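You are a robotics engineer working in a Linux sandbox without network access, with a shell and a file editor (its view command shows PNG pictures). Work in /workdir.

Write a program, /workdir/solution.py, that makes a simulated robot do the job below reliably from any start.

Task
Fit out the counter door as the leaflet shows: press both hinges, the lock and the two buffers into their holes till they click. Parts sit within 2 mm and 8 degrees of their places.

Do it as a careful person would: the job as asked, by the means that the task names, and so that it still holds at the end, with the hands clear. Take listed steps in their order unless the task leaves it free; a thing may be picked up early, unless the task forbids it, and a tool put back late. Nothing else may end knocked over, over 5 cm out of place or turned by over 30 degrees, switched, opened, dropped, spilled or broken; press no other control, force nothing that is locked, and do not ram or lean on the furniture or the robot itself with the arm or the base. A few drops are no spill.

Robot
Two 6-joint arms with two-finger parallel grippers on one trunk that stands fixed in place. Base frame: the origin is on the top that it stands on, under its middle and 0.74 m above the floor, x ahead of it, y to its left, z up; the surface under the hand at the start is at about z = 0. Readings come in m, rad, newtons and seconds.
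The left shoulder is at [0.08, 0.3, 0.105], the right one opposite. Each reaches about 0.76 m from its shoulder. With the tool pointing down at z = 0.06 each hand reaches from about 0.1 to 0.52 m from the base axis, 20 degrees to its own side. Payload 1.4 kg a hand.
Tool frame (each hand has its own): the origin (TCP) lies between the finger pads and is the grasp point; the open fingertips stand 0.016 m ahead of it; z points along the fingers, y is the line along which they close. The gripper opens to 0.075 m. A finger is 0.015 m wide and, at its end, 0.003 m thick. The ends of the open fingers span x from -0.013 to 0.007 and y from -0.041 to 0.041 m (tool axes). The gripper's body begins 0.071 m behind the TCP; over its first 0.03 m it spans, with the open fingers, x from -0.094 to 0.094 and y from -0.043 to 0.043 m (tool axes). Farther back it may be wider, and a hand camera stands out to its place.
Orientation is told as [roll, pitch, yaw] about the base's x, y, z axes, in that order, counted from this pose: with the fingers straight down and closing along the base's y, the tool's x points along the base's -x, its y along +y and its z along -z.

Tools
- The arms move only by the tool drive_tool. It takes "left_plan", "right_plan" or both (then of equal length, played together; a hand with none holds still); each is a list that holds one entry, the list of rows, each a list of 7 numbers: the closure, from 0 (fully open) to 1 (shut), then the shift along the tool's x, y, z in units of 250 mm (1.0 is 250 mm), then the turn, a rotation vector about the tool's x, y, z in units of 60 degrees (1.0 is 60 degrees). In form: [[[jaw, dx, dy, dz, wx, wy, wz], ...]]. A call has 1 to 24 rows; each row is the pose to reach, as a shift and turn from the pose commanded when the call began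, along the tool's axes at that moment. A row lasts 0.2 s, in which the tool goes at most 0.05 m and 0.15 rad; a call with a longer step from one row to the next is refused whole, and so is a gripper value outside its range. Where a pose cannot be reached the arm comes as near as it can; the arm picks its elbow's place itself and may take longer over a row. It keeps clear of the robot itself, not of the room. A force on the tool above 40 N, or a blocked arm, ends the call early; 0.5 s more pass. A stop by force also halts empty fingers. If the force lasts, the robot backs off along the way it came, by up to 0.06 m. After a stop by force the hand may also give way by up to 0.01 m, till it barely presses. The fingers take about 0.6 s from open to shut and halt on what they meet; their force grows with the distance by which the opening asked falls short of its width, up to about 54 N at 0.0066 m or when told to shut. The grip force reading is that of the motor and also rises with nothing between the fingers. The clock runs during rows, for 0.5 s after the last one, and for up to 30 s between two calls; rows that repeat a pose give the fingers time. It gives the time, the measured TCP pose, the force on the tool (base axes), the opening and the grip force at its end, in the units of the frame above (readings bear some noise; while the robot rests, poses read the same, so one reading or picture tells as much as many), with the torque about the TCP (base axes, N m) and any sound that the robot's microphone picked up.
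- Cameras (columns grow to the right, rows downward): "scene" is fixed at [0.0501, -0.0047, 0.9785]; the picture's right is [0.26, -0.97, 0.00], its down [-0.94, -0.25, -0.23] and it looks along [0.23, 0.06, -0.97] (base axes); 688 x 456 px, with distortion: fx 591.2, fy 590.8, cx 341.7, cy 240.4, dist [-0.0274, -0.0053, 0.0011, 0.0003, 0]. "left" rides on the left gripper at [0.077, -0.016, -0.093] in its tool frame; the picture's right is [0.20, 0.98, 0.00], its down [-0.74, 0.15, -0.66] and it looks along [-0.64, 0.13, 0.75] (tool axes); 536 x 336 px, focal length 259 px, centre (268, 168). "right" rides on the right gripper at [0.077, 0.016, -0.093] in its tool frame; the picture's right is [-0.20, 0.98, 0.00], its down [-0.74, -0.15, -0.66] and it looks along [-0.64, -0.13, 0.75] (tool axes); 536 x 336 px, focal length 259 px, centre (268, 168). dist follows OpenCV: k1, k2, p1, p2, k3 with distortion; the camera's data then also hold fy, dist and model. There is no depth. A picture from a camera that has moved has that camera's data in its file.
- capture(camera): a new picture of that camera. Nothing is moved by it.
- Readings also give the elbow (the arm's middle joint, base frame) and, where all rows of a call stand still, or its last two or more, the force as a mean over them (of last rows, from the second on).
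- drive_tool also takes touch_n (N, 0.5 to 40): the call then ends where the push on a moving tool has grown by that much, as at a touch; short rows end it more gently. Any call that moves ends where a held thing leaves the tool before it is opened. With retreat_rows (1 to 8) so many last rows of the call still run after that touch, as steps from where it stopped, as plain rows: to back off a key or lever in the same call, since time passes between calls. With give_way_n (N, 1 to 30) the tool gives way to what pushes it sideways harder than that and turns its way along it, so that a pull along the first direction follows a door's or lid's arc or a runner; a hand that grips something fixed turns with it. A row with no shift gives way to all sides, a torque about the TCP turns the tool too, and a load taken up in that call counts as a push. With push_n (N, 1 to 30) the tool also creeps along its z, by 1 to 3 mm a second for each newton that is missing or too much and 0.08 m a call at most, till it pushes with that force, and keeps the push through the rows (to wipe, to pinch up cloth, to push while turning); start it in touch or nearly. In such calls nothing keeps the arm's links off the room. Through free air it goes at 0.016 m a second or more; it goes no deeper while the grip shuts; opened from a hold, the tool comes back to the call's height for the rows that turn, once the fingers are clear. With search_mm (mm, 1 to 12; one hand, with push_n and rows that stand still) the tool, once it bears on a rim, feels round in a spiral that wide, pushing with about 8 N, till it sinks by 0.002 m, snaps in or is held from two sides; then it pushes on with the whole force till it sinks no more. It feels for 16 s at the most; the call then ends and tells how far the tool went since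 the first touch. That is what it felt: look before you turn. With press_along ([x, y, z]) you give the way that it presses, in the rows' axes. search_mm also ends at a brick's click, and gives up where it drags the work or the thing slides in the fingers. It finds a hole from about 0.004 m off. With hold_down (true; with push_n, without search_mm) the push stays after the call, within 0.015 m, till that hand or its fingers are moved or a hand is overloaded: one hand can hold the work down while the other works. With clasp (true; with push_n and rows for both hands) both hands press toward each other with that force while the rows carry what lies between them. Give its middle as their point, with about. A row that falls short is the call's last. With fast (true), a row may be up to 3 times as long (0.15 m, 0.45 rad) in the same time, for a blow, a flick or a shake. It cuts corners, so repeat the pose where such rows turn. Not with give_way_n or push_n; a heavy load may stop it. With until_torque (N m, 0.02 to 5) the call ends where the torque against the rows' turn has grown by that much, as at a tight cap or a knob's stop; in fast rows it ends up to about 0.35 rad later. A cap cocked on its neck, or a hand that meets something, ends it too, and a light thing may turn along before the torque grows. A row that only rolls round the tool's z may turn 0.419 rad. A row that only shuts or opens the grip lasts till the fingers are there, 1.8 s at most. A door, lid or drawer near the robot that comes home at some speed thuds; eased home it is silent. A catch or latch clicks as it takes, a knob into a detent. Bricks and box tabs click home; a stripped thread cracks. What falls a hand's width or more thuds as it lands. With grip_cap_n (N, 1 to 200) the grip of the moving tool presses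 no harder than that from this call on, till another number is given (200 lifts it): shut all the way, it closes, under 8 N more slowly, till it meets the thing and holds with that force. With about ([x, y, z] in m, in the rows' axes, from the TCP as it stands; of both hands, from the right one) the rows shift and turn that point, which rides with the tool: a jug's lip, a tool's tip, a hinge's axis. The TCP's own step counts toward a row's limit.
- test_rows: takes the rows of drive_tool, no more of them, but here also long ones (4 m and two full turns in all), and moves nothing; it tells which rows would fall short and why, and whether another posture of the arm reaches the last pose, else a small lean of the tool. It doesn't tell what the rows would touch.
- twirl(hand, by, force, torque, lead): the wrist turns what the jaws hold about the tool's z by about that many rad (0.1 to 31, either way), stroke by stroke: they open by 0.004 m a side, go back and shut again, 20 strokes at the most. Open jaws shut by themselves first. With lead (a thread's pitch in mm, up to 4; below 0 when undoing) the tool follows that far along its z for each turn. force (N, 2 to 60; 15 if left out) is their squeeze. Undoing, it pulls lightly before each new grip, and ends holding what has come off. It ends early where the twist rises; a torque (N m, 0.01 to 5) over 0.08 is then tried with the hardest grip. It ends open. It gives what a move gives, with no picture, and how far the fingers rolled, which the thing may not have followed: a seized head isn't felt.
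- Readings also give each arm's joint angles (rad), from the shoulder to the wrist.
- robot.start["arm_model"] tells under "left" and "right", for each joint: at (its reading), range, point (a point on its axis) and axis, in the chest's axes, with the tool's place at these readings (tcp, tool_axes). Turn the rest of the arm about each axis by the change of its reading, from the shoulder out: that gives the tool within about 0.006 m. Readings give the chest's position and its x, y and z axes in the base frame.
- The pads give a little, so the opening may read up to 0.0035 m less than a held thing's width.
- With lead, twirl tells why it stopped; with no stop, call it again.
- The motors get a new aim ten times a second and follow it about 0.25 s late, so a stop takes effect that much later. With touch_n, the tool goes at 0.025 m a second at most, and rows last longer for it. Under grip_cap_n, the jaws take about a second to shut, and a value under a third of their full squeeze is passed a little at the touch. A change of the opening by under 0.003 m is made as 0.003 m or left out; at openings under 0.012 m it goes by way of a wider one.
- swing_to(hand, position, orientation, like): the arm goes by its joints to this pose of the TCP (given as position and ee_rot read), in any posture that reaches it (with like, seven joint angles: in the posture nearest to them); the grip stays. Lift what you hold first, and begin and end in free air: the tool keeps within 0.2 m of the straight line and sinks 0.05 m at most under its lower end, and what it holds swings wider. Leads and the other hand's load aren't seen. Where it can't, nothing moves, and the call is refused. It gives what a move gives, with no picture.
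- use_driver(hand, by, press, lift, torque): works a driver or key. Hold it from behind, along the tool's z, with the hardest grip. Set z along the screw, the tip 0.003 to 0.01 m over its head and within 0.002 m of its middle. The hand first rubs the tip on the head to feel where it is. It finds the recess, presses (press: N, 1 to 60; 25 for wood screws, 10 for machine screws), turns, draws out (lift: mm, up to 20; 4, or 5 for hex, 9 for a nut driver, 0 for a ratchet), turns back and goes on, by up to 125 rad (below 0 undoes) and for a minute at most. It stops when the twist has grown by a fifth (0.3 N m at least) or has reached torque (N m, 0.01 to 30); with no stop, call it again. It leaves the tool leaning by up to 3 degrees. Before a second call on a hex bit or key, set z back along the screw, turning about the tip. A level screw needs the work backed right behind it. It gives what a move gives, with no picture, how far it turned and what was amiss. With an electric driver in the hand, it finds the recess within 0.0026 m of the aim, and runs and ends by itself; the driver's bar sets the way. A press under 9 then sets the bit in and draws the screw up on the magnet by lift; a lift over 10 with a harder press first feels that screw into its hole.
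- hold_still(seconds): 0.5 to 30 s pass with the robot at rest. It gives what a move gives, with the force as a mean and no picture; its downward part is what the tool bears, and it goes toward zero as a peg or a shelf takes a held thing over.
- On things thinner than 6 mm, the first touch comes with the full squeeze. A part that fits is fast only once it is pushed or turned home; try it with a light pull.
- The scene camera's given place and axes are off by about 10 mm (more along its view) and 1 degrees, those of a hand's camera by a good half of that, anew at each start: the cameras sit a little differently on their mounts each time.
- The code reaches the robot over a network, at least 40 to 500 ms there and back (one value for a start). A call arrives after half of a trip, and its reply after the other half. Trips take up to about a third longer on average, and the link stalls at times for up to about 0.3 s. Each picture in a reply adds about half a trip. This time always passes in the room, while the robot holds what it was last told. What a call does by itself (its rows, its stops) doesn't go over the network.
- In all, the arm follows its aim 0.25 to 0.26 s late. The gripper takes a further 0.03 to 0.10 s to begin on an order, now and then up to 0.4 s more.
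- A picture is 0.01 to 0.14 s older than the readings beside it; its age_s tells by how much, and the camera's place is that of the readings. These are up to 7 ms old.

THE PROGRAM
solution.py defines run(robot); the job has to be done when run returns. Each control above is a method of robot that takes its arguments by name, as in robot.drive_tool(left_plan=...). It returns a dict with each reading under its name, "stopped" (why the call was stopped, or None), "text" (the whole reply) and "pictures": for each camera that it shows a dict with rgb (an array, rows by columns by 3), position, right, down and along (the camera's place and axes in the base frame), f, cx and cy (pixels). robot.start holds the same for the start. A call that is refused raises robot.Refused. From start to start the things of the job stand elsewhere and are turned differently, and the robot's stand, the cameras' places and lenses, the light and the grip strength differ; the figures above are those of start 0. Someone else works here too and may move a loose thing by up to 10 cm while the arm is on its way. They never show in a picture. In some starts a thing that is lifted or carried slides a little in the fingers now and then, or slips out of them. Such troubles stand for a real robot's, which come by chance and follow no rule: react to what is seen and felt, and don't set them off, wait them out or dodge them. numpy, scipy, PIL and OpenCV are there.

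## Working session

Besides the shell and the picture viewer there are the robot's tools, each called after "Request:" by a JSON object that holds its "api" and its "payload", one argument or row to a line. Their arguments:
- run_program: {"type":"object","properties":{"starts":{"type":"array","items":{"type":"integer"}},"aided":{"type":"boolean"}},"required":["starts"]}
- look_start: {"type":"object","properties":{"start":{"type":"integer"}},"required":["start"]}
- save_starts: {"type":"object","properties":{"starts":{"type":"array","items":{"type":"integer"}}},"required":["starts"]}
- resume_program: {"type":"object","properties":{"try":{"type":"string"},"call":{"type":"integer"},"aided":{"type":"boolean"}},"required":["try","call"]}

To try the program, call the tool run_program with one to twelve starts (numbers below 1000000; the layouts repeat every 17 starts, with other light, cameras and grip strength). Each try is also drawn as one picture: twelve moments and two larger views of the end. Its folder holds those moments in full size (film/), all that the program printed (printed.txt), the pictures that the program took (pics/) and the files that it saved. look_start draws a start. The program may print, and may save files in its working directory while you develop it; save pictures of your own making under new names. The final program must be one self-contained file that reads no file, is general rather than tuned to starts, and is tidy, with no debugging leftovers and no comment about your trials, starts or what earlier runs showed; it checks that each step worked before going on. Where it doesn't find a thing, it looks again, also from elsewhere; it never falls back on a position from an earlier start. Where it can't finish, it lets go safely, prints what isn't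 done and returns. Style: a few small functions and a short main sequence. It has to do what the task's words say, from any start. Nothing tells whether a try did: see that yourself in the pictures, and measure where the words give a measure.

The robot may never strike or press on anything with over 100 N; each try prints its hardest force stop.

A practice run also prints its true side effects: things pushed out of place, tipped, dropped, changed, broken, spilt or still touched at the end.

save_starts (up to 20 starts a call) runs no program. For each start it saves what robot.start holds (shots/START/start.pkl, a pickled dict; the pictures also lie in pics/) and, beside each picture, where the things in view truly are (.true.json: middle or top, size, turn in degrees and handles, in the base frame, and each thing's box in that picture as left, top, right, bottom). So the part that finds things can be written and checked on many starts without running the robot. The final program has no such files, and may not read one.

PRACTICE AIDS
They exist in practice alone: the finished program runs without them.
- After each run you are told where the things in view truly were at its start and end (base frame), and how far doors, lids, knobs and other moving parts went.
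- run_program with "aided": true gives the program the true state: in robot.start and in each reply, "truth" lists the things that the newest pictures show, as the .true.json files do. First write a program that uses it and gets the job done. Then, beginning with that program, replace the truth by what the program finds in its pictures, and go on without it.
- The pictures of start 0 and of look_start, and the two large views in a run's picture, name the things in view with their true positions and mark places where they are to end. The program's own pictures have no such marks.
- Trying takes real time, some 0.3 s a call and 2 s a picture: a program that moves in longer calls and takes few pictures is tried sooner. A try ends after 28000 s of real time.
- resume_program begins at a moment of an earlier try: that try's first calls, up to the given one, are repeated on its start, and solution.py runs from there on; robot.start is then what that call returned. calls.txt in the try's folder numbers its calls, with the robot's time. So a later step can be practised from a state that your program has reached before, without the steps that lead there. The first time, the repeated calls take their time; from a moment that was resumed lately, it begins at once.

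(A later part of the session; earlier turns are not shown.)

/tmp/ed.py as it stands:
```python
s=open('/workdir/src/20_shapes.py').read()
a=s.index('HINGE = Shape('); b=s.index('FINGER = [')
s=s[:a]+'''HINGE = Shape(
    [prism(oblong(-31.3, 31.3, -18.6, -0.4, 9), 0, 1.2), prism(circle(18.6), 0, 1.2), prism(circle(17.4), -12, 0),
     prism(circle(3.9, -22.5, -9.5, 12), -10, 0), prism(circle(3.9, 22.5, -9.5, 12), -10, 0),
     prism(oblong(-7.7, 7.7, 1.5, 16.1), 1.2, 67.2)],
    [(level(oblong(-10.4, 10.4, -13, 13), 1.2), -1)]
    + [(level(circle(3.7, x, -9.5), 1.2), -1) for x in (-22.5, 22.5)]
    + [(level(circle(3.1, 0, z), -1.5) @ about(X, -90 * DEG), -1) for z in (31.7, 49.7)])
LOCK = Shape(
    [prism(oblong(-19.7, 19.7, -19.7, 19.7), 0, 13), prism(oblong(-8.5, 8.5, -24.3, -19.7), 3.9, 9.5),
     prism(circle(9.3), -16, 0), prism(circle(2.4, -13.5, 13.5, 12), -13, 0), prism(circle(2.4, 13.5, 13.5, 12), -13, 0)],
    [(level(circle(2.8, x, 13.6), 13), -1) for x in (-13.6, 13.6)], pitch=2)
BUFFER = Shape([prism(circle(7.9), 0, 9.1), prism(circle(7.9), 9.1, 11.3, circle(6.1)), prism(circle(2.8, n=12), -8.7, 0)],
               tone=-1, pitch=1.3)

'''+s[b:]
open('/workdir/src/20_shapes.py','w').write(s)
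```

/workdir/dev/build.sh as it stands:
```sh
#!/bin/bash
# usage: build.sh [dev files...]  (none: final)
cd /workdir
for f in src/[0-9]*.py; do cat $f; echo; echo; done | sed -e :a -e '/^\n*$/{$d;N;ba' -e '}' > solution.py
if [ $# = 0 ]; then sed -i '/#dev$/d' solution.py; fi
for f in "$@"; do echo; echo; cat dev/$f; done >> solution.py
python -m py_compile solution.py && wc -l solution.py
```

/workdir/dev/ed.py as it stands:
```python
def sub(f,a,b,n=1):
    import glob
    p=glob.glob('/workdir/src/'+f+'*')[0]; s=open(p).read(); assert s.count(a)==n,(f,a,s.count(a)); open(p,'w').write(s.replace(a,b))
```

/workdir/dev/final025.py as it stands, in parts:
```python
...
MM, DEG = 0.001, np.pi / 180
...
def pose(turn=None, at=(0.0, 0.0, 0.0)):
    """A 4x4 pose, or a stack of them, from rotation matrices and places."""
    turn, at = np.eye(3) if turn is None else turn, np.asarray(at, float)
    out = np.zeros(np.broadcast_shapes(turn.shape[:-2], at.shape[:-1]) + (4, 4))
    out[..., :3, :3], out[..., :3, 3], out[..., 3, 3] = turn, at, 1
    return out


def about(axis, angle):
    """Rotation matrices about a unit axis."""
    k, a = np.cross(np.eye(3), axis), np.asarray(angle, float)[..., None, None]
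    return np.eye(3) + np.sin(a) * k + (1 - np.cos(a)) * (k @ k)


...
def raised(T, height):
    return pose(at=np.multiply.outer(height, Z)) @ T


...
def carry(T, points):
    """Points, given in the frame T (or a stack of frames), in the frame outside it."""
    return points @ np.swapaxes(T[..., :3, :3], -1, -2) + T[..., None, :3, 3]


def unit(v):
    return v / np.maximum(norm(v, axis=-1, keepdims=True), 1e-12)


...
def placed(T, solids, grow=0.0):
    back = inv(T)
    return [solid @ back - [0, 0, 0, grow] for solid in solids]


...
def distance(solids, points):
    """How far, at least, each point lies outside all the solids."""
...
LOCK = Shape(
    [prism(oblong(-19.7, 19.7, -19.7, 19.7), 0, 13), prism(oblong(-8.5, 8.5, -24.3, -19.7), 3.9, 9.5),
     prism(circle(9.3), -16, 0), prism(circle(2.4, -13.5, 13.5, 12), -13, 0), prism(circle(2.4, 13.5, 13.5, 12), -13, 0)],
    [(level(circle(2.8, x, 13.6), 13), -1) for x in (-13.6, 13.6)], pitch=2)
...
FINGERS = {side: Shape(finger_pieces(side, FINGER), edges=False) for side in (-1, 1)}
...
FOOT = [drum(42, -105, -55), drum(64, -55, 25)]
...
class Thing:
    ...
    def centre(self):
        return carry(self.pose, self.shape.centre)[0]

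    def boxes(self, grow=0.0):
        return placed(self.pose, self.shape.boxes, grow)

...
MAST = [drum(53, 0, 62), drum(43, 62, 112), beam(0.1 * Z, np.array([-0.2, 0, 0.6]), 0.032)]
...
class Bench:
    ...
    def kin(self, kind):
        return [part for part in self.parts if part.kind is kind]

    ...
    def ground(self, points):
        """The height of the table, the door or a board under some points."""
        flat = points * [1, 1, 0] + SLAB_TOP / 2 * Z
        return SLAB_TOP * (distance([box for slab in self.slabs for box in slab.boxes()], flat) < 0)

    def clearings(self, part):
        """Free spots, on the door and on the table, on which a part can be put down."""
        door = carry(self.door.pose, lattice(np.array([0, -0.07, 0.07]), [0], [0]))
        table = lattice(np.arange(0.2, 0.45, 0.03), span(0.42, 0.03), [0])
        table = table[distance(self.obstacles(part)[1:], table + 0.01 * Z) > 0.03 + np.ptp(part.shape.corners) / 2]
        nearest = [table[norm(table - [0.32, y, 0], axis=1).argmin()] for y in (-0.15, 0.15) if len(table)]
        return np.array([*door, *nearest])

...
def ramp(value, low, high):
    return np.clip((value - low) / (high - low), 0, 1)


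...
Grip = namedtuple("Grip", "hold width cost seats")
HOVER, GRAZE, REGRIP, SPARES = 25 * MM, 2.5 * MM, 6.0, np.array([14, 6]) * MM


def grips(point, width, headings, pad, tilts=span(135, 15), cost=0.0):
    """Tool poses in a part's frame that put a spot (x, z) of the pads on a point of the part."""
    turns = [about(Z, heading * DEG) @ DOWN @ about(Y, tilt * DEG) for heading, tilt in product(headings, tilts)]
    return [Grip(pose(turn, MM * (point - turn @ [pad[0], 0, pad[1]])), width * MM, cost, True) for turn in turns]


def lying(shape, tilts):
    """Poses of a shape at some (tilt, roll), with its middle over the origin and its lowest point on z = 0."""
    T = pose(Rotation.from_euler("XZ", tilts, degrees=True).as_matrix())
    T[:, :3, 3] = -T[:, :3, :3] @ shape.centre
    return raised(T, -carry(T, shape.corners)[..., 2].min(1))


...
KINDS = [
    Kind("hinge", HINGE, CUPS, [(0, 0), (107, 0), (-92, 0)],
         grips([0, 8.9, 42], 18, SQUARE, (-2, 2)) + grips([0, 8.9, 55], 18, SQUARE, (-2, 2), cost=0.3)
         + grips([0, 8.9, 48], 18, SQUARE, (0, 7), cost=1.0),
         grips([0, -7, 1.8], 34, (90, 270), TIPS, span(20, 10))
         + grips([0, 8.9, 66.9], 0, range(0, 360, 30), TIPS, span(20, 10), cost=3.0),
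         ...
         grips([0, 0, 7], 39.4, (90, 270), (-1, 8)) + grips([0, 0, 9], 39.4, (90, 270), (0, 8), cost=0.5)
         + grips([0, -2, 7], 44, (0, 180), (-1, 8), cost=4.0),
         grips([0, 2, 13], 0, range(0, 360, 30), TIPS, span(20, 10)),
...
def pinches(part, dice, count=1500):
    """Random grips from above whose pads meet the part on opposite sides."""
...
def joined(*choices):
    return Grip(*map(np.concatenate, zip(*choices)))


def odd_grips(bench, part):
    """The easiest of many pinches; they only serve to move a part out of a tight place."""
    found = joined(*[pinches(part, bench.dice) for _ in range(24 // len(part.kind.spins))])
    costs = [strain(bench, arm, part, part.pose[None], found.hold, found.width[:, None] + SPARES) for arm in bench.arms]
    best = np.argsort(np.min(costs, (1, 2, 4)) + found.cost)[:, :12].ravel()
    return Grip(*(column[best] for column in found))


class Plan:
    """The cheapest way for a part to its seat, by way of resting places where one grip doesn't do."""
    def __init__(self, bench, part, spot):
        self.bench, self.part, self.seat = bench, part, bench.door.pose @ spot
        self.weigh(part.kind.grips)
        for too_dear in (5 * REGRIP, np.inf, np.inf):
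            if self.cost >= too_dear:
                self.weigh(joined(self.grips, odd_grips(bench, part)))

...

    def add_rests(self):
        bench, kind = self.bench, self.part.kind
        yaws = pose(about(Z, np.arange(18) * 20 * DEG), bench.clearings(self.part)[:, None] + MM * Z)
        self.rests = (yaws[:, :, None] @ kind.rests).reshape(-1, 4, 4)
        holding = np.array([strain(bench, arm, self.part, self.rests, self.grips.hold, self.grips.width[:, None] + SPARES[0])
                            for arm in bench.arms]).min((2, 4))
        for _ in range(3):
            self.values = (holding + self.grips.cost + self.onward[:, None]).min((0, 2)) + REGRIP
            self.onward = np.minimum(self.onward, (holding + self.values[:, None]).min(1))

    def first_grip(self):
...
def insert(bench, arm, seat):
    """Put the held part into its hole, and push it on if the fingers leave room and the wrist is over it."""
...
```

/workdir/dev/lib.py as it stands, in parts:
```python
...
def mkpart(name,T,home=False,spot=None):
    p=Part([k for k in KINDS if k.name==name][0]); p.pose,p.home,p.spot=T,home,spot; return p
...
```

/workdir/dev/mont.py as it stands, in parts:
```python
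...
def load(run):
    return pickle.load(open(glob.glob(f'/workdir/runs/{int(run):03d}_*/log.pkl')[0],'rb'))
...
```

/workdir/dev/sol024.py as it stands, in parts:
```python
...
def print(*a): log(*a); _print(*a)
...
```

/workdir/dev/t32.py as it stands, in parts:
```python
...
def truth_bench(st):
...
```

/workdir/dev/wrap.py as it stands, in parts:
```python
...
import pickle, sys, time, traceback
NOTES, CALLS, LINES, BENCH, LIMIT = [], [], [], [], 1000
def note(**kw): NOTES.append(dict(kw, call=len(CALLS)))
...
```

```bash
cd /workdir; cat > dev/t61.py <<'E'
from t32 import *
b=truth_bench(9)
lock=b.kin(KINDS[1])[0]; b.parts=[p for p in b.parts if p.kind is not KINDS[0]]+[mkpart('hinge',b.door.pose@s) for s in KINDS[0].spots]
lock.pose=np.load('lock77.npy')
print(carry(lock.pose,LOCK.corners)[:,2].min())
for k in range(2):
    t=time.time(); P=Plan(b,lock,KINDS[1].spots[0]); print(P.cost,len(P.grips.hold),np.isfinite(P.picks).sum(),np.isfinite(P.onward).sum(),time.time()-t)
    ok=np.isfinite(P.picks).any((1,3)); print(np.argwhere(ok).T, P.onward[ok], P.grips.width[ok.any(0)]/MM)
found=joined(*[pinches(lock,b.dice) for _ in range(24)]); print(len(found.hold),np.sort(found.width/MM))
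E
cd dev; time python t61.py
```

```text
0.00299053888283133
inf 186 170 140 8.816346645355225
[[  0   0   0   0   0   0   0   0   0   0   0   0   0   0   0   0   0   0   0   0   0   0   0   0   0   0   0   0   0   0   0   0   0   0   0   0   1   1   1   1   1   1   1   1   1   1   1   1   1
    1   1   1   1   1   1   1   1   1   1   1   1   1   1   1   1   1   1   1   1   1   1   1   1   1   1   1   1   1   1   1   1   1   1   1   1]
 [114 115 116 117 118 119 120 121 122 123 124 125 138 139 140 141 142 143 144 145 146 147 148 149 162 163 164 165 166 167 168 169 170 171 172 173 114 115 116 117 122 123 126 127 128 129 130 131 132
  133 134 135 136 137 138 139 141 147 148 150 151 152 153 154 155 156 157 158 159 160 161 164 170 174 175 176 177 178 179 180 181 182 183 184 185]] [inf inf inf inf inf inf inf inf inf inf inf inf inf inf inf inf inf inf inf inf inf inf inf inf inf inf inf inf inf inf inf inf inf inf inf inf inf inf inf inf inf inf inf inf inf inf inf inf inf
 inf inf inf inf inf inf inf inf inf inf inf inf inf inf inf inf inf inf inf inf inf inf inf inf inf inf inf inf inf inf inf inf inf inf inf inf] [14.19 46.72 46.52 46.84 41.29 47.54 41.06 48.86 35.06 34.34 41.37 44.78 42.4  54.94 54.88 43.99 46.76 53.51 54.92 50.67 50.35 50.48 54.26 50.35 32.21 46.89 43.22 34.2  41.07 39.9  41.77 41.69 42.82
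 46.56 46.7  41.54 46.82 42.32 55.18 50.36 46.75 50.67 46.82 55.08 50.34 46.78 50.5  50.72 35.43 46.18 35.63 43.84 41.81 42.51 41.35 46.3  46.69 42.82 41.36 47.89 46.8  54.96 46.81 48.92 53.56 50.69
 43.94 52.97 50.59 54.41 46.74 46.8 ]
inf 186 174 140 5.364330768585205
[[  0   0   0   0   0   0   0   0   0   0   0   0   0   0   0   0   0   0   0   0   0   0   0   0   0   0   0   0   0   0   0   0   0   0   0   0   1   1   1   1   1   1   1   1   1   1   1   1   1
    1   1   1   1   1   1   1   1   1   1   1   1   1   1   1   1   1   1   1   1   1   1   1   1   1   1   1   1   1   1   1   1   1   1   1   1   1   1]
 [114 115 116 117 118 119 120 121 122 123 124 125 138 139 140 141 142 143 144 145 146 147 148 149 162 163 164 165 166 167 168 169 170 171 172 173 115 116 117 120 121 126 127 128 129 130 131 132 133
  134 135 136 137 138 141 144 150 151 152 153 154 155 156 157 158 159 160 161 162 163 164 165 166 168 169 174 175 176 177 178 179 180 181 182 183 184 185]] [inf inf inf inf inf inf inf inf inf inf inf inf inf inf inf inf inf inf inf inf inf inf inf inf inf inf inf inf inf inf inf inf inf inf inf inf inf inf inf inf inf inf inf inf inf inf inf inf inf
 inf inf inf inf inf inf inf inf inf inf inf inf inf inf inf inf inf inf inf inf inf inf inf inf inf inf inf inf inf inf inf inf inf inf inf inf inf inf] [35.37 35.1  33.18 45.   41.48 40.68 33.78 46.88 43.12 40.87 43.3  46.3  46.81 50.71 42.31 50.36 48.53 46.75 54.32 43.81 42.5  46.79 52.03 38.88 35.06 45.66 36.7  13.99 42.69 47.23 35.07 42.61 41.9
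 46.1  41.07 40.95 48.53 46.76 50.62 55.17 46.77 50.34 50.51 43.99 43.79 50.31 46.75 53.49 46.99 35.52 34.94 14.85 46.55 43.03 34.95 13.93 41.03 44.3  40.88 47.23 38.8  54.97 50.53 43.79 50.49 50.67
 43.   43.81 50.48 53.34 50.32 43.98]
14032 [ 6.76 12.47 13.64 ... 57.13 57.13 57.13]
real	0m16.006s
user	0m24.250s
sys	0m0.872s
```

View /workdir/v/m.png

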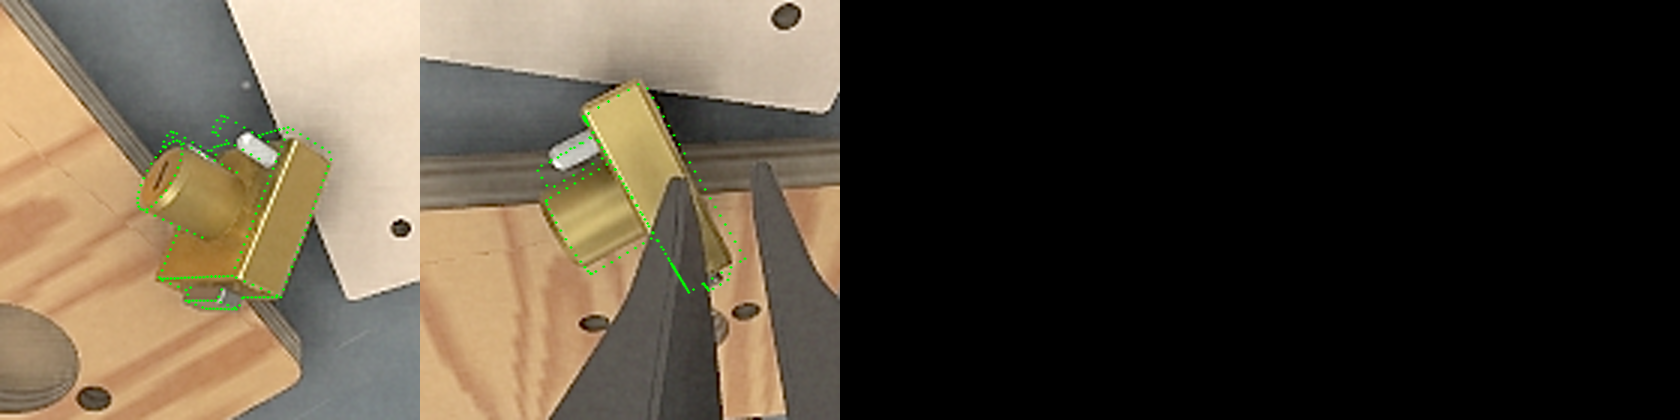

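```bash
cd /workdir; cat > dev/t62.py <<'E'
from t32 import *
def com(shape):
    lo,hi=shape.corners.min(0),shape.corners.max(0); P=np.random.default_rng(0).uniform(lo,hi,(200000,3))
    return P[distance(shape.solids,P)<0].mean(0)
def stable(shape,c):
    """settle random attitudes by descending the height of the centre of mass"""
    U=unit(np.random.default_rng(0).normal(size=(600,3))); V=shape.corners-c; rng=np.random.default_rng(1)
    h=lambda U:-(U@V.T).min(-1)
    for s in np.r_[np.full(300,.03),np.geomspace(.03,.001,300)]:
        W=unit(U[:,None]+rng.normal(size=(len(U),8,3))*s); H=h(W); k=H.argmin(1); W=W[np.arange(len(U)),k]
        U=np.where((H.min(1)<h(U))[:,None],W,U)
    out=[]
    for u in U:
        for o in out:
            if u@o[0]>np.cos(8*DEG): o[1]+=1; break
        else: out.append([u,1])
    return sorted(out,key=lambda o:-o[1])
def attitude(u):
    return np.arccos(u[2])/DEG,np.arctan2(u[0],u[1])/DEG
if __name__=='__main__':
  for kind in KINDS[:2]:
    c=com(kind.shape); print(kind.name,c/MM)
    for u,n in stable(kind.shape,c): 
        a=attitude(u); print('  ',u,n,np.round(a),lying(kind.shape,[a])[0,2,:3])
E
cd dev; time python t62.py
```

```text
hinge [ 0.01  4.09 16.  ]
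   [ 0.   -1.   -0.03] 345 [ 92. 180.] [ 0.   -1.   -0.03]
   [-0.    0.96 -0.3 ] 204 [107.  -0.] [-0.    0.96 -0.3 ]
   [ 0. -0.  1.] 47 [  0. 138.] [ 0. -0.  1.]
   [ 0.  0. -1.] 4 [180.  62.] [ 0.  0. -1.]
lock [-0.01 -0.17  3.83]
   [ 0. -0. -1.] 205 [180. 108.] [ 0. -0. -1.]
   [-0.   0.8  0.6] 87 [53. -0.] [-0.   0.8  0.6]
   [-1.  0. -0.] 51 [ 90. -90.] [-1.  0. -0.]
   [-0.  0.  1.] 48 [  0. -60.] [-0.  0.  1.]
   [1. 0. 0.] 39 [90. 90.] [1. 0. 0.]
   [-0. -1.  0.] 31 [  90. -180.] [-0. -1.  0.]
   [-0.96 -0.    0.29] 30 [ 73. -90.] [-0.96 -0.    0.29]
   [-0.   -0.96  0.29] 29 [  73. -180.] [-0.   -0.96  0.29]
   [-0.71  0.19  0.68] 29 [ 47. -75.] [-0.71  0.19  0.68]
   [ 0.96 -0.    0.29] 26 [73. 90.] [ 0.96 -0.    0.29]
   [0.71 0.19 0.68] 24 [47. 75.] [0.71 0.19 0.68]
   [-0.46  0.46  0.76] 1 [ 41. -45.] [-0.46  0.46  0.76]
real	0m4.399s
user	0m4.758s
sys	0m0.200s
```

```bash
cd /workdir; cat > dev/t63.py <<'E'
from t32 import *
rng=np.random.default_rng(0)
RESTS={'hinge':[(92,180),(107,0),(180,0)],'lock':[(180,0),(53,0),(90,90),(90,180),(73,90),(73,180),(47,75),(0,0)],'buffer':[(90,0),(180,0),(50,0)]}
for st in map(int,sys.argv[1:]):
    b=truth_bench(st)
    for kind in KINDS:
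        p=b.kin(kind)[0]; C=b.clearings(p); keep=p.pose
        for a in RESTS[kind.name]:
            out=[]; t=time.time()
            for k in range(3):
                p.pose=pose(about(Z,rng.uniform(0,7)),C[rng.integers(len(C))])@lying(kind.shape,[a])[0]
                P=Plan(b,p,kind.spots[rng.integers(len(kind.spots))]); out.append('%.0f'%P.cost if np.isfinite(P.cost) else 'INF%d'%np.isfinite(P.picks).any())
            print(st,kind.name,a,*out,'%.0fs'%(time.time()-t),flush=True)
        b.parts=[p for p in b.parts if p.kind is not kind]+[mkpart(kind.name,b.door.pose@s) for s in kind.spots]
E
cd dev; export OMP_NUM_THREADS=1 OPENBLAS_NUM_THREADS=1; (python t63.py 9 3 > /tmp/a.txt &  python t63.py 12 5 > /tmp/b.txt; wait); paste /tmp/a.txt /tmp/b.txt | column -t -s$'\t'
```

```text
bash: column: command not found
```

```bash
paste /tmp/a.txt /tmp/b.txt | expand -t 50
```

```text
9 hinge (92, 180) 16 16 22 4s                     12 hinge (92, 180) 15 17 16 3s
9 hinge (107, 0) 18 15 18 3s                      12 hinge (107, 0) 17 22 15 3s
9 hinge (180, 0) 32 30 41 20s                     12 hinge (180, 0) 32 INF1 28 20s
9 lock (180, 0) INF1 INF1 INF1 27s                12 lock (180, 0) INF1 INF1 INF1 27s
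9 lock (53, 0) 28 INF1 5 15s                      12 lock (53, 0) 14 5 10 1s
9 lock (90, 90) 18 29 INF1 13s                    12 lock (90, 90) 18 20 24 2s
9 lock (90, 180) 17 14 17 1s                      12 lock (90, 180) 15 8 13 1s
9 lock (73, 90) 21 INF1 17 9s                     12 lock (73, 90) 19 16 INF1 9s
9 lock (73, 180) 14 14 13 1s                      12 lock (73, 180) 8 15 6 1s
9 lock (47, 75) 9 16 9 1s                         12 lock (47, 75) 16 15 16 1s
9 lock (0, 0) 3 9 9 0s                            12 lock (0, 0) 2 10 2 0s
9 buffer (90, 0) 20 16 26 3s                      12 buffer (90, 0) 18 12 20 2s
9 buffer (180, 0) 25 28 26 2s                     12 buffer (180, 0) 25 26 24 2s
9 buffer (50, 0) 15 12 23 2s                      12 buffer (50, 0) 19 6 5 1s
3 hinge (92, 180) 17 16 19 2s                     5 hinge (92, 180) 16 17 16 2s
3 hinge (107, 0) 15 11 12 1s                      5 hinge (107, 0) 15 17 15 2s
3 hinge (180, 0) 27 INF1 22 9s                    5 hinge (180, 0) 27 INF1 26 10s
3 lock (180, 0) INF1 INF1 INF1 20s                5 lock (180, 0) INF1 INF1 INF1 23s
3 lock (53, 0) 13 12 12 1s                        5 lock (53, 0) 11 5 11 1s
3 lock (90, 90) 14 INF1 14 8s                     5 lock (90, 90) 18 19 INF1 8s
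3 lock (90, 180) 21 15 13 1s                      5 lock (90, 180) 14 15 13 1s
3 lock (73, 90) 20 16 17 5s                       5 lock (73, 90) 12 13 12 1s
3 lock (73, 180) 11 12 10 0s                      5 lock (73, 180) 13 12 12 2s
3 lock (47, 75) 8 18 16 1s                        5 lock (47, 75) 11 12 10 1s
3 lock (0, 0) 3 2 3 0s                            5 lock (0, 0) 7 7 3 0s
3 buffer (90, 0) 12 19 20 2s                      5 buffer (90, 0) 19 19 18 3s
3 buffer (180, 0) 21 22 32 8s                     5 buffer (180, 0) 20 21 21 3s
3 buffer (50, 0) 8 6 8 0s                         5 buffer (50, 0) 6 7 6 0s
```

```bash
cd /workdir; python - <<'E'
import sys,re; sys.path.insert(0,'dev')
from ed import sub
sub('70','''HOVER, GRAZE, REGRIP, SPARES = 25 * MM, 2.5 * MM, 6.0, np.array([14, 6]) * MM
''','''HOVER, GRAZE, SPARES = 25 * MM, 2.5 * MM, np.array([14, 6]) * MM
REGRIP, LAST_RESORT = 6.0, 45.0
''')
sub('70','''def lying(shape, tilts):
    """Poses of a shape at some (tilt, roll), with its middle over the origin and its lowest point on z = 0."""
    T = pose(Rotation.from_euler("XZ", tilts, degrees=True).as_matrix())
    T[:, :3, 3] = -T[:, :3, :3] @ shape.centre
    return raised(T, -carry(T, shape.corners)[..., 2].min(1))
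''','''def grounded(shape, turns):
    """Poses of a shape, turned in some ways, with its middle over the origin and its lowest point on z = 0."""
    T = pose(turns, -turns @ shape.centre)
    return raised(T, -carry(T, shape.corners)[..., 2].min(1))


def lying(shape, tilts_and_rolls):
    return grounded(shape, Rotation.from_euler("XZ", tilts_and_rolls, degrees=True).as_matrix())
''')
sub('70','''         + grips([0, -2, 7], 44, (0, 180), (-1, 8), cost=4.0),''','''         + grips([0, 0, 2], 39.4, (90, 270), (-2, 10), (-142, -135, 128, 135, 142), cost=0.5)
         + grips([0, -2, 7], 44, (0, 180), (-1, 8), cost=4.0),''')
sub('70','''    """The easiest of many pinches; they only serve to move a part out of a tight place."""''',
'''    """The easiest of many pinches for each arm and each way to put the part down; they only serve to move it."""''')
sub('70','''    best = np.argsort(np.min(costs, (1, 2, 4)) + found.cost)[:, :12].ravel()
''','''    tools = part.kind.rests[:, None] @ found.hold
    askew, lowest = np.abs(tools[..., 2, 1]), carry(tools, FINGERS[1].skin)[..., 2].min(-1)
    awkward = ramp(askew, 0.1, 0.4) + ramp(tools[..., 2, 2], -0.75, -0.4) + ramp(lowest - askew * found.width, 3 * MM, 0)
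    best = np.unique(np.argsort(np.min(costs, (1, 2, 4))[:, None] + found.cost + 10 * awkward)[..., :10])
''')
sub('70','''(5 * REGRIP, np.inf, np.inf)''','''(5 * REGRIP, LAST_RESORT, LAST_RESORT)''')
sub('70','''    def add_rests(self):
        bench, kind = self.bench, self.part.kind
        yaws = pose(about(Z, np.arange(18) * 20 * DEG), bench.clearings(self.part)[:, None] + MM * Z)
        self.rests = (yaws[:, :, None] @ kind.rests).reshape(-1, 4, 4)
''','''    def add_rests(self):
        """As a last resort the part is moved to a flat place just as it lies, to settle there by itself."""
        bench, kind = self.bench, self.part.kind
        yaws = pose(about(Z, np.arange(18) * 20 * DEG), bench.clearings(self.part)[:, None] + MM * Z).reshape(-1, 4, 4)
        postures = np.concatenate([kind.rests, grounded(kind.shape, self.part.pose[None, :3, :3])])
        self.rests = (yaws @ postures[:, None]).reshape(-1, 4, 4)
''')
sub('70','''+ self.onward[:, None]).min((0, 2)) + REGRIP
''','''+ self.onward[:, None]).min((0, 2)) + REGRIP
            self.values[-len(yaws):] = LAST_RESORT
''')
E
cd dev; export OMP_NUM_THREADS=1 OPENBLAS_NUM_THREADS=1; (python t63.py 9 3 > /tmp/a.txt &  python t63.py 12 5 > /tmp/b.txt; wait); paste /tmp/a.txt /tmp/b.txt | expand -t 50
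```

```text
9 hinge (92, 180) 16 16 22 3s                     12 hinge (92, 180) 15 17 16 3s
9 hinge (107, 0) 18 15 18 3s                      12 hinge (107, 0) 17 22 15 3s
9 hinge (180, 0) 26 31 27 12s                     12 hinge (180, 0) 25 27 24 13s
9 lock (180, 0) 25 26 33 6s                       12 lock (180, 0) 30 26 23 7s
9 lock (53, 0) 49 48 5 21s                        12 lock (53, 0) 14 5 10 1s
9 lock (90, 90) 18 28 29 8s                       12 lock (90, 90) 18 20 24 3s
9 lock (90, 180) 17 14 17 2s                      12 lock (90, 180) 15 8 13 2s
9 lock (73, 90) 21 17 17 5s                       12 lock (73, 90) 19 16 24 5s
9 lock (73, 180) 14 14 13 2s                      12 lock (73, 180) 8 15 6 1s
9 lock (47, 75) 9 16 9 1s                         12 lock (47, 75) 16 15 16 2s
9 lock (0, 0) 3 9 9 0s                            12 lock (0, 0) 2 10 2 0s
9 buffer (90, 0) 20 16 26 4s                      12 buffer (90, 0) 18 12 20 2s
9 buffer (180, 0) 25 28 26 5s                     12 buffer (180, 0) 25 26 24 4s
9 buffer (50, 0) 15 12 23 5s                      12 buffer (50, 0) 19 6 5 2s
3 hinge (92, 180) 17 16 19 5s                     5 hinge (92, 180) 16 17 16 3s
3 hinge (107, 0) 15 11 12 2s                      5 hinge (107, 0) 15 17 15 3s
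3 hinge (180, 0) 27 24 22 4s                      5 hinge (180, 0) 27 27 26 5s
3 lock (180, 0) 27 27 24 2s                       5 lock (180, 0) 26 30 25 2s
3 lock (53, 0) 13 12 12 2s                        5 lock (53, 0) 11 5 11 2s
3 lock (90, 90) 14 28 14 5s                       5 lock (90, 90) 18 19 38 6s
3 lock (90, 180) 21 15 13 2s                      5 lock (90, 180) 14 15 13 2s
3 lock (73, 90) 16 16 17 5s                       5 lock (73, 90) 12 13 12 1s
3 lock (73, 180) 11 12 10 1s                      5 lock (73, 180) 13 12 12 2s
3 lock (47, 75) 8 18 16 1s                        5 lock (47, 75) 11 12 10 1s
3 lock (0, 0) 3 2 3 0s                            5 lock (0, 0) 7 7 3 0s
3 buffer (90, 0) 12 19 20 3s                      5 buffer (90, 0) 19 19 18 4s
3 buffer (180, 0) 21 22 32 16s                    5 buffer (180, 0) 20 21 21 6s
3 buffer (50, 0) 8 6 8 0s                         5 buffer (50, 0) 6 7 6 0s
```

```bash
cd /workdir; python - <<'E'
import sys,re; sys.path.insert(0,'dev')
from ed import sub
sub('70','''            self.values[-len(yaws):] = LAST_RESORT
''','''            self.values[-len(yaws):] = np.minimum(self.values[-len(yaws):] + 2 * REGRIP, LAST_RESORT)
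''')
E
cat > dev/t64.py <<'E'
from t32 import *
from t62 import com
def tumble(b,p,c,rng,xy,steps):
    shape=p.shape; P=np.vstack([shape.corners,shape.at])-c
    def h(R,xy):
        Q=P@R.T+np.r_[xy,0]; return (b.ground(Q)-Q[:,2]).max()
    R=Rotation.random(random_state=rng.integers(1<<30)).as_matrix(); z=h(R,xy)
    for s in np.geomspace(.15,.02,steps):
        R2=Rotation.from_rotvec(rng.normal(size=3)*s*[1,1,.3]).as_matrix()@R; xy2=xy+rng.normal(size=2)*s*.01; z2=h(R2,xy2)
        if z2<z: R,xy,z=R2,xy2,z2
    return pose(R,np.r_[xy,z]-R@c)
if __name__=='__main__':
  for st in map(int,sys.argv[1:]):
    b=truth_bench(st); rng=np.random.default_rng(st)
    for kind in KINDS:
        p=b.kin(kind)[0]; c=com(kind.shape); start=p.centre[:2]
        for k in range(5):
            seat=(b.door.pose@kind.spots[rng.integers(len(kind.spots))])
            while 1:
                xy=start+(seat[:2,3]-start)*rng.uniform()+rng.normal(size=2)*.03
                p.pose=tumble(b,p,c,rng,xy,rng.choice([60,250]))
                others=MAST+b.leaflet+[s for a in b.arms for s in placed(a.plain_foot,FOOT)]+[s for o in b.parts if o is not p for s in o.boxes()]
                if distance(others,carry(p.pose,p.shape.corners)).min()>0: break
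            t=time.time(); P=Plan(b,p,inv(b.door.pose)@seat)
            print(st,kind.name,(p.centre/MM).round(),'t%.0f'%(np.arccos(p.pose[2,2])/DEG),'%.0f'%P.cost if np.isfinite(P.cost) else 'INF%d'%np.isfinite(P.picks).any(),'%.0fs'%(time.time()-t),flush=True)
            if P.cost>40: pickle.dump((st,kind.name,p.pose),open(f'/tmp/hard_{st}_{kind.name}_{k}.pkl','wb'))
        b.parts=[p for p in b.parts if p.kind is not kind]+[mkpart(kind.name,b.door.pose@s) for s in kind.spots]
E
cd dev; export OMP_NUM_THREADS=1 OPENBLAS_NUM_THREADS=1; (timeout 560 python t64.py 9 3 1 0 8 11 13 > /tmp/a.txt &  timeout 560 python t64.py 12 5 4 7 14 15 16 > /tmp/b.txt; wait); paste /tmp/a.txt /tmp/b.txt | expand -t 60
```

```text
9 hinge [295. 125.  28.] t107 12 0s                         12 hinge [183. 115.  38.] t87 14 1s
9 hinge [311. 124.  36.] t92 13 1s                          12 hinge [331.  -4.  36.] t91 17 3s
9 hinge [356. 147.  20.] t123 26 3s                         12 hinge [581. 233.  36.] t91 23 1s
9 hinge [368. 145.  57.] t8 3 0s                            12 hinge [347.  24.  36.] t92 10 0s
9 hinge [269. 104.  35.] t93 14 1s                          12 hinge [512. 161.  25.] t79 22 3s
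9 lock [ 334. -174.   38.] t90 29 3s                        12 lock [197.  81.  40.] t90 14 1s
9 lock [ 403. -114.   33.] t179 26 1s                       12 lock [143. -75.  33.] t0 3 0s
9 lock [ 364. -164.   40.] t90 21 1s                        12 lock [226. -42.  15.] t180 22 1s
9 lock [ 360. -122.   38.] t90 19 1s                        12 lock [311. 121.  39.] t74 6 0s
9 lock [ 377. -236.   28.] t35 8 0s                         12 lock [195. -26.  21.] t74 14 1s
9 buffer [ 412. -359.   26.] t90 13 1s                      12 buffer [515. 205.  26.] t90 19 1s
9 buffer [ 455. -291.   11.] t129 22 1s                     12 buffer [474. 220.  10.] t180 33 11s
9 buffer [ 392. -159.   26.] t90 20 1s                      12 buffer [400. 335.   8.] t90 22 1s
9 buffer [ 437. -279.   10.] t180 35 11s                    12 buffer [434. 288.  26.] t90 14 1s
9 buffer [433. -41.   8.] t90 25 1s                         12 buffer [366. 306.   8.] t90 18 1s
3 hinge [393. 198.  29.] t90 18 3s                          5 hinge [209. -46.  57.] t0 2 0s
3 hinge [327. 256.  36.] t91 29 1s                          5 hinge [361. 113.  18.] t91 20 3s
3 hinge [201. 153.  33.] t65 11 1s                          5 hinge [294. -63.  36.] t91 29 1s
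3 hinge [281. 193.  24.] t125 24 1s                         5 hinge [357. -34.  28.] t107 15 1s
3 hinge [224. 181.  30.] t83 7 0s                           5 hinge [375.  84.  18.] t112 27 3s
3 lock [254. -80.  33.] t179 25 1s                          5 lock [ 287. -239.   32.] t50 5 0s
3 lock [ 242. -118.   24.] t139 29 3s                       5 lock [260. -34.  37.] t76 11 0s
3 lock [ 237. -111.   27.] t148 25 3s                       5 lock [ 210. -283.   21.] t79 19 1s
3 lock [295. -67.  37.] t74 16 1s                           5 lock [216. -53.  32.] t53 4 0s
3 lock [ 282. -143.   22.] t90 14 1s                        5 lock [ 233. -214.   21.] t73 16 1s
3 buffer [312.  -2.  29.] t129 20 1s                        5 buffer [ 72. -30.   8.] t90 28 3s
3 buffer [320.  50.  26.] t90 13 1s                         5 buffer [147.  87.   8.] t90 18 1s
3 buffer [313. 217.  26.] t90 19 1s                         5 buffer [248. 193.  11.] t129 19 1s
3 buffer [118. 129.   8.] t90 27 1s                         5 buffer [160. 181.   8.] t90 22 1s
3 buffer [102.  15.  26.] t90 22 1s                         5 buffer [265. 299.   8.] t90 19 1s
1 hinge [372.  27.  29.] t90 20 3s                          4 hinge [415. 139.  27.] t74 14 1s
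1 hinge [585. 216.  28.] t107 26 2s                         4 hinge [323.  47.  20.] t117 27 3s
1 hinge [250. 201.  28.] t107 16 1s                         4 hinge [252. 112.  21.] t112 30 3s
1 hinge [390.  94.  36.] t91 22 1s                          4 hinge [300. 114.  10.] t107 16 1s
1 hinge [400. 182.  28.] t108 15 1s                         4 hinge [284. 157.  35.] t60 15 3s
1 lock [213.  57.  15.] t180 29 1s                          4 lock [ 363. -191.   16.] t47 13 1s
1 lock [166.  84.  15.] t180 29 1s                          4 lock [ 296. -188.   36.] t53 7 0s
1 lock [162. -18.  36.] t74 18 1s                           4 lock [ 271. -246.   14.] t53 12 1s
1 lock [107.  11.  27.] t149 20 1s                          4 lock [ 261. -214.   21.] t75 16 3s
1 lock [168.  55.  20.] t88 18 1s                           4 lock [ 332. -196.   35.] t108 21 3s
1 buffer [247. 340.   8.] t90 20 1s                         4 buffer [233. 225.   8.] t90 21 4s
1 buffer [508. 332.  26.] t90 20 1s                         4 buffer [248.  45.   8.] t90 13 1s
1 buffer [428. 159.  28.] t180 23 2s                        4 buffer [408. -86.  26.] t90 14 1s
1 buffer [417. 311.   8.] t90 20 2s                         4 buffer [239. 343.   8.] t90 20 1s
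1 buffer [434. 277.  26.] t90 19 1s                         4 buffer [273. 240.  26.] t90 19 1s
0 hinge [365. 246.  36.] t92 16 1s                          7 hinge [171.  22.  36.] t92 17 1s
0 hinge [330. 224.  27.] t103 21 1s                         7 hinge [272. 165.  21.] t122 27 1s
0 hinge [308. 238.  58.] t0 2 0s                            7 hinge [404. 213.  35.] t81 10 0s
0 hinge [287. 241.  36.] t92 25 1s                          7 hinge [247. 111.  34.] t95 14 1s
0 hinge [411. 271.  35.] t93 25 1s                          7 hinge [247.  89.  37.] t90 13 1s
0 lock [290. -87.  14.] t53 16 1s                           7 lock [ 242. -271.   33.] t0 3 0s
0 lock [255. -98.  21.] t85 17 1s                           7 lock [ 351. -100.   32.] t179 34 3s
0 lock [329. -82.  15.] t180 29 3s                          7 lock [ 321. -108.   39.] t74 12 1s
0 lock [332. -87.  22.] t89 14 1s                           7 lock [ 274. -263.   36.] t72 20 3s
0 lock [ 262. -226.   37.] t74 17 1s                        7 lock [ 307. -190.   38.] t89 17 1s
0 buffer [433.  19.  11.] t129 25 4s                        7 buffer [255. 282.  26.] t90 20 1s
0 buffer [156.  29.  26.] t90 19 1s                         7 buffer [256. 385.   8.] t90 19 1s
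0 buffer [ 139. -107.   29.] t129 19 1s                     7 buffer [201. 200.   8.] t90 21 1s
0 buffer [204.  50.  28.] t180 22 1s                        7 buffer [219. 250.   8.] t90 27 2s
0 buffer [361. 137.  29.] t129 19 1s                        7 buffer [265. 314.   8.] t90 22 1s
8 hinge [111. -54.  29.] t109 21 3s                         14 hinge [259. 109.  26.] t111 19 1s
8 hinge [306. 185.  57.] t0 3 0s                            14 hinge [349. 137.  20.] t112 24 3s
8 hinge [302.  -7.  36.] t91 25 1s                          14 hinge [411. 178.  20.] t122 20 1s
8 hinge [310. 124.  18.] t91 16 3s                          14 hinge [423. 151.  30.] t93 13 1s
8 hinge [321. 208.  28.] t107 16 1s                         14 hinge [370. 166.  35.] t94 18 3s
8 lock [328. -42.  33.] t180 29 1s                          14 lock [ 315. -170.   15.] t0 3 0s
8 lock [322. -48.  38.] t90 18 1s                           14 lock [272. -22.  33.] t179 34 4s
8 lock [ 265. -245.   30.] t66 14 1s                        14 lock [288. -63.  40.] t88 22 1s
8 lock [341. -83.  37.] t84 20 1s                           14 lock [ 206. -271.   20.] t90 17 3s
8 lock [345. -57.  36.] t73 11 0s                           14 lock [ 304. -151.   15.] t179 28 1s
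8 buffer [231. 185.  11.] t129 24 4s                        14 buffer [ 149. -295.    8.] t90 26 1s
8 buffer [386.  75.  10.] t180 34 12s                       14 buffer [ 247. -383.   10.] t180 23 1s
8 buffer [320.  95.   8.] t90 21 1s                         14 buffer [ 221. -282.   11.] t129 30 1s
8 buffer [245. 199.  26.] t90 13 1s                         14 buffer [ 345. -234.    8.] t90 22 3s
8 buffer [242. 306.   8.] t90 20 1s                         14 buffer [ 253. -321.   26.] t90 12 0s
11 hinge [309. 206.  32.] t120 28 4s                        15 hinge [305.  17.  20.] t123 23 1s
11 hinge [296. 181.  36.] t91 28 1s                         15 hinge [367.  80.  20.] t93 14 1s
11 hinge [321. -30.  36.] t92 12 0s                         15 hinge [262.  78.  28.] t107 18 3s
11 hinge [296. 239.  28.] t107 27 3s                        15 hinge [332.  46.  20.] t98 18 4s
11 hinge [230. 290.  18.] t92 24 1s                         15 hinge [173.   7.  28.] t107 28 3s
11 lock [250. -14.  32.] t53 7 0s                           15 lock [ 207. -296.   15.] t180 28 3s
11 lock [225. -71.  39.] t154 33 4s                         15 lock [ 236. -278.   22.] t90 17 3s
11 lock [ 206. -171.   23.] t153 34 4s                      15 lock [ 248. -185.   38.] t90 17 4s
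11 lock [ 284. -158.   38.] t90 19 1s                       15 lock [ 231. -245.   15.] t179 28 1s
11 lock [134. -16.  23.] t153 27 4s                         15 lock [ 259. -233.   15.] t1 2 0s
11 buffer [226.  48.  26.] t90 15 1s                        15 buffer [219. 188.   8.] t90 24 1s
11 buffer [190. 176.  26.] t90 11 0s                        15 buffer [364.  31.  26.] t90 15 1s
11 buffer [145. 171.  26.] t90 21 1s                        15 buffer [210. 183.   8.] t90 23 2s
11 buffer [210. 403.   8.] t90 18 1s                        15 buffer [ 176. -185.   26.] t90 21 2s
11 buffer [242. 324.  26.] t90 16 1s                        15 buffer [175.  -8.   8.] t90 23 4s
13 hinge [233.   4.  28.] t107 15 1s                        16 hinge [298. 129.  10.] t107 18 1s
13 hinge [372.  27.  36.] t91 17 3s                         16 hinge [374. 213.  36.] t91 30 1s
13 hinge [382.  50.  36.] t91 18 3s                         16 hinge [348. 187.  36.] t90 27 3s
13 hinge [346.  26.  58.] t1 3 0s                           16 hinge [266.  66.  37.] t89 13 1s
13 hinge [362. 143.  36.] t92 17 1s                         16 hinge [267. -32.  36.] t91 28 1s
13 lock [274.  56.  32.] t53 11 1s                          16 lock [172.  11.  36.] t73 11 0s
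13 lock [294.  49.  33.] t51 3 0s                           16 lock [235. -64.  38.] t87 18 1s
13 lock [237. -76.  25.] t136 27 4s                         16 lock [243.  33.  40.] t90 13 1s
13 lock [217.   8.  33.] t180 24 1s                         16 lock [ 308. -210.   36.] t169 33 5s
13 lock [200.   3.  38.] t90 22 1s                          16 lock [ 324. -144.   21.] t153 36 5s
13 buffer [251. 315.  26.] t90 20 1s                        16 buffer [111. 157.  10.] t180 22 2s
13 buffer [371. 219.  11.] t129 21 1s                       16 buffer [280. 260.  26.] t90 14 1s
13 buffer [220. 325.  10.] t178 34 12s                      16 buffer [261. 238.  26.] t90 20 1s
13 buffer [199. 236.   8.] t90 21 1s                        16 buffer [265. 350.   8.] t90 19 1s
13 buffer [109. 187.  10.] t179 24 1s                       16 buffer [335. 181.  26.] t90 12 0s
```

```bash
cd /workdir; for s in 68 75 81; do echo == $s; cat runs/025_start$s/printed.txt; grep -v 'drive_tool$\|capture$\|swing_to$' runs/025_start$s/calls.txt | head; ls runs/025_start$s/pics/*scene.png; done
```

```text
== 68
Trying again: stopped in row 8 (left hand): the held thing left the tool; the commanded pose is now the measured one
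Trying again: the hinge slipped out
Trying again: the lock slipped out
Trying again: a pose was out of reach
Trying again: stopped in row 7 (left hand): the held thing left the tool; the commanded pose is now the measured one
runs/025_start68/pics/000_scene.png
runs/025_start68/pics/011_scene.png
== 75
Trying again: stopped in row 19 (right hand): the held thing left the tool; the commanded pose is now the measured one
Trying again: the hinge is not where it was
runs/025_start75/pics/000_scene.png
runs/025_start75/pics/011_scene.png
== 81
Looking afresh: the door is not where it was
Trying again: the fingers missed the hinge
Trying again: stopped in row 6 (right hand): the held thing left the tool; the commanded pose is now the measured one
runs/025_start81/pics/000_scene.png
runs/025_start81/pics/011_scene.png
runs/025_start81/pics/275_scene.png
```

```bash
cd /workdir; sed -i 's/LIMIT = \[\], \[\], \[\], \[\], 1000/LIMIT = [], [], [], [], 1400/' dev/wrap.py; dev/build.sh wrap.py; cp solution.py dev/sol026.py
```

```text
1906 solution.py
```

Request:
{"api": "run_program", "payload": {
  "starts": [77,68,75,81,73]
}}

```text
start 77: the program ran to its end; ended at 1537 s after 594 calls; force stops 0; side effects: none; picture: runs/026_start77/film.png
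truly, at the start (base frame, m): counter door blank middle [0.317, -0.044, 0.009], turned 85.0 degrees; concealed hinge middle [0.381, 0.216, 0.046], turned 4.0 degrees; concealed hinge middle [0.379, -0.303, 0.046], turned -173.0 degrees; brass cupboard lock middle [0.288, -0.291, 0.016], turned 7.0 degrees; door buffer middle [0.322, 0.338, 0.008], turned -116.0 degrees; door buffer middle [0.424, -0.387, 0.011], turned 57.0 degrees; lock parts board middle [0.339, -0.308, 0.009], turned -83.0 degrees; hinge parts board middle [0.341, 0.212, 0.009], turned -86.0 degrees; counter door leaflet middle [0.578, -0.012, 0.133], turned -89.0 degrees
truly, at the end (base frame, m): counter door blank middle [0.316, -0.044, 0.009], turned 85.0 degrees; concealed hinge middle [0.247, 0.058, 0.046], turned 85.0 degrees; concealed hinge middle [0.229, -0.131, 0.046], turned 85.0 degrees; brass cupboard lock middle [0.392, -0.051, 0.016], turned 84.0 degrees; door buffer middle [0.411, 0.086, 0.019], turned -92.0 degrees; door buffer middle [0.385, -0.189, 0.019], turned -50.0 degrees; lock parts board middle [0.339, -0.308, 0.009], turned -83.0 degrees
Trying again: stopped in row 20 (right hand): the held thing left the tool; the commanded pose is now the measured one
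cpu 135 s, pictures 125

start 68: the program ran to its end; ended at 1171 s after 451 calls; force stops 0; side effects: none; picture: runs/026_start68/film.png
truly, at the start (base frame, m): counter door blank middle [0.247, 0.026, 0.009], turned 22.0 degrees; concealed hinge middle [0.366, 0.27, 0.046], turned 2.0 degrees; concealed hinge middle [0.36, -0.255, 0.046], turned -180.0 degrees; brass cupboard lock middle [0.272, -0.232, 0.016], turned 0.0 degrees; door buffer middle [0.266, 0.342, 0.008], turned -149.0 degrees; door buffer middle [0.219, -0.247, 0.008], turned 112.0 degrees; hinge parts board middle [0.326, 0.268, 0.009], turned -88.0 degrees; lock parts board middle [0.32, -0.255, 0.009], turned -90.0 degrees; counter door leaflet middle [0.572, 0.037, 0.133], turned -88.0 degrees
truly, at the end (base frame, m): counter door blank middle [0.247, 0.026, 0.009], turned 23.0 degrees; concealed hinge middle [0.304, 0.135, 0.046], turned 22.0 degrees; concealed hinge middle [0.128, 0.062, 0.046], turned 23.0 degrees; brass cupboard lock middle [0.275, -0.045, 0.016], turned 23.0 degrees; door buffer middle [0.405, 0.003, 0.019], turned -165.0 degrees; door buffer middle [0.15, -0.103, 0.019], turned -58.0 degrees; lock parts board middle [0.32, -0.255, 0.009], turned -90.0 degrees
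cpu 113 s, pictures 91

start 75: the program ran to its end; ended at 1265 s after 504 calls; force stops 0; side effects: none; picture: runs/026_start75/film.png
truly, at the start (base frame, m): counter door blank middle [0.252, -0.05, 0.009], turned 89.0 degrees; concealed hinge middle [0.358, 0.219, 0.046], turned -11.0 degrees; concealed hinge middle [0.36, -0.305, 0.046], turned -180.0 degrees; brass cupboard lock middle [0.272, -0.282, 0.016], turned 0.0 degrees; door buffer middle [0.233, 0.338, 0.008], turned 1.0 degrees; door buffer middle [0.27, -0.34, 0.019], turned -90.0 degrees; lock parts board middle [0.32, -0.305, 0.009], turned -90.0 degrees; hinge parts board middle [0.319, 0.226, 0.009], turned -101.0 degrees; counter door leaflet middle [0.57, -0.048, 0.133], turned -93.0 degrees
truly, at the end (base frame, m): counter door blank middle [0.252, -0.05, 0.009], turned 89.0 degrees; concealed hinge middle [0.175, 0.046, 0.046], turned 89.0 degrees; concealed hinge middle [0.172, -0.144, 0.046], turned 89.0 degrees; door buffer middle [0.336, 0.086, 0.019], turned 154.0 degrees
Trying again: stopped in row 6 (right hand): the held thing left the tool; the commanded pose is now the measured one
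cpu 116 s, pictures 105

start 81: the program ran to its end; ended at 1914 s after 654 calls; force stops 0; side effects: none; picture: runs/026_start81/film.png
truly, at the start (base frame, m): counter door blank middle [0.253, 0.053, 0.009], turned -169.0 degrees; concealed hinge middle [0.36, 0.315, 0.046], turned 0.0 degrees; concealed hinge middle [0.367, -0.243, 0.046], turned 170.0 degrees; brass cupboard lock middle [0.284, -0.206, 0.016], turned -10.0 degrees; door buffer middle [0.217, 0.359, 0.008], turned 105.0 degrees; door buffer middle [0.272, -0.262, 0.019], turned -100.0 degrees; hinge parts board middle [0.32, 0.315, 0.009], turned -90.0 degrees; lock parts board middle [0.328, -0.236, 0.009], turned -100.0 degrees; counter door leaflet middle [0.569, 0.035, 0.133], turned -90.0 degrees
truly, at the end (base frame, m): counter door blank middle [0.253, 0.053, 0.009], turned -169.0 degrees; concealed hinge middle [0.361, -0.006, 0.046], turned -169.0 degrees; concealed hinge middle [0.174, -0.042, 0.046], turned -169.0 degrees; brass cupboard lock middle [0.238, 0.128, 0.016], turned -169.0 degrees; door buffer middle [0.373, 0.16, 0.019], turned 77.0 degrees; door buffer middle [0.102, 0.107, 0.019], turned -29.0 degrees; hinge parts board middle [0.321, 0.314, 0.009], turned -90.0 degrees
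Looking afresh: the door is not where it was
cpu 218 s, pictures 136

start 73: the program ran to its end; ended at 2258 s after 753 calls; force stops 0; side effects: none; picture: runs/026_start73/film.png
truly, at the start (base frame, m): counter door blank middle [0.255, -0.045, 0.009], turned -172.0 degrees; concealed hinge middle [0.397, 0.209, 0.046], turned 12.0 degrees; concealed hinge middle [0.362, -0.296, 0.046], turned -179.0 degrees; brass cupboard lock middle [0.223, -0.239, 0.016], turned 97.0 degrees; door buffer middle [0.23, 0.3, 0.008], turned -73.0 degrees; door buffer middle [0.187, -0.308, 0.008], turned 1.0 degrees; lock parts board middle [0.322, -0.296, 0.009], turned -89.0 degrees; hinge parts board middle [0.358, 0.2, 0.009], turned -78.0 degrees; counter door leaflet middle [0.581, -0.04, 0.133], turned -88.0 degrees
truly, at the end (base frame, m): counter door blank middle [0.255, -0.045, 0.009], turned -172.0 degrees; concealed hinge middle [0.36, -0.11, 0.046], turned -172.0 degrees; concealed hinge middle [0.172, -0.136, 0.046], turned -172.0 degrees; brass cupboard lock middle [0.244, 0.031, 0.016], turned -172.0 degrees; door buffer middle [0.38, 0.056, 0.019], turned -116.0 degrees; door buffer middle [0.107, 0.017, 0.019], turned 120.0 degrees
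Trying again: stopped in row 15 (left hand): the held thing left the tool; the commanded pose is now the measured one
Trying again: the buffer is not where it was
cpu 260 s, pictures 149
```

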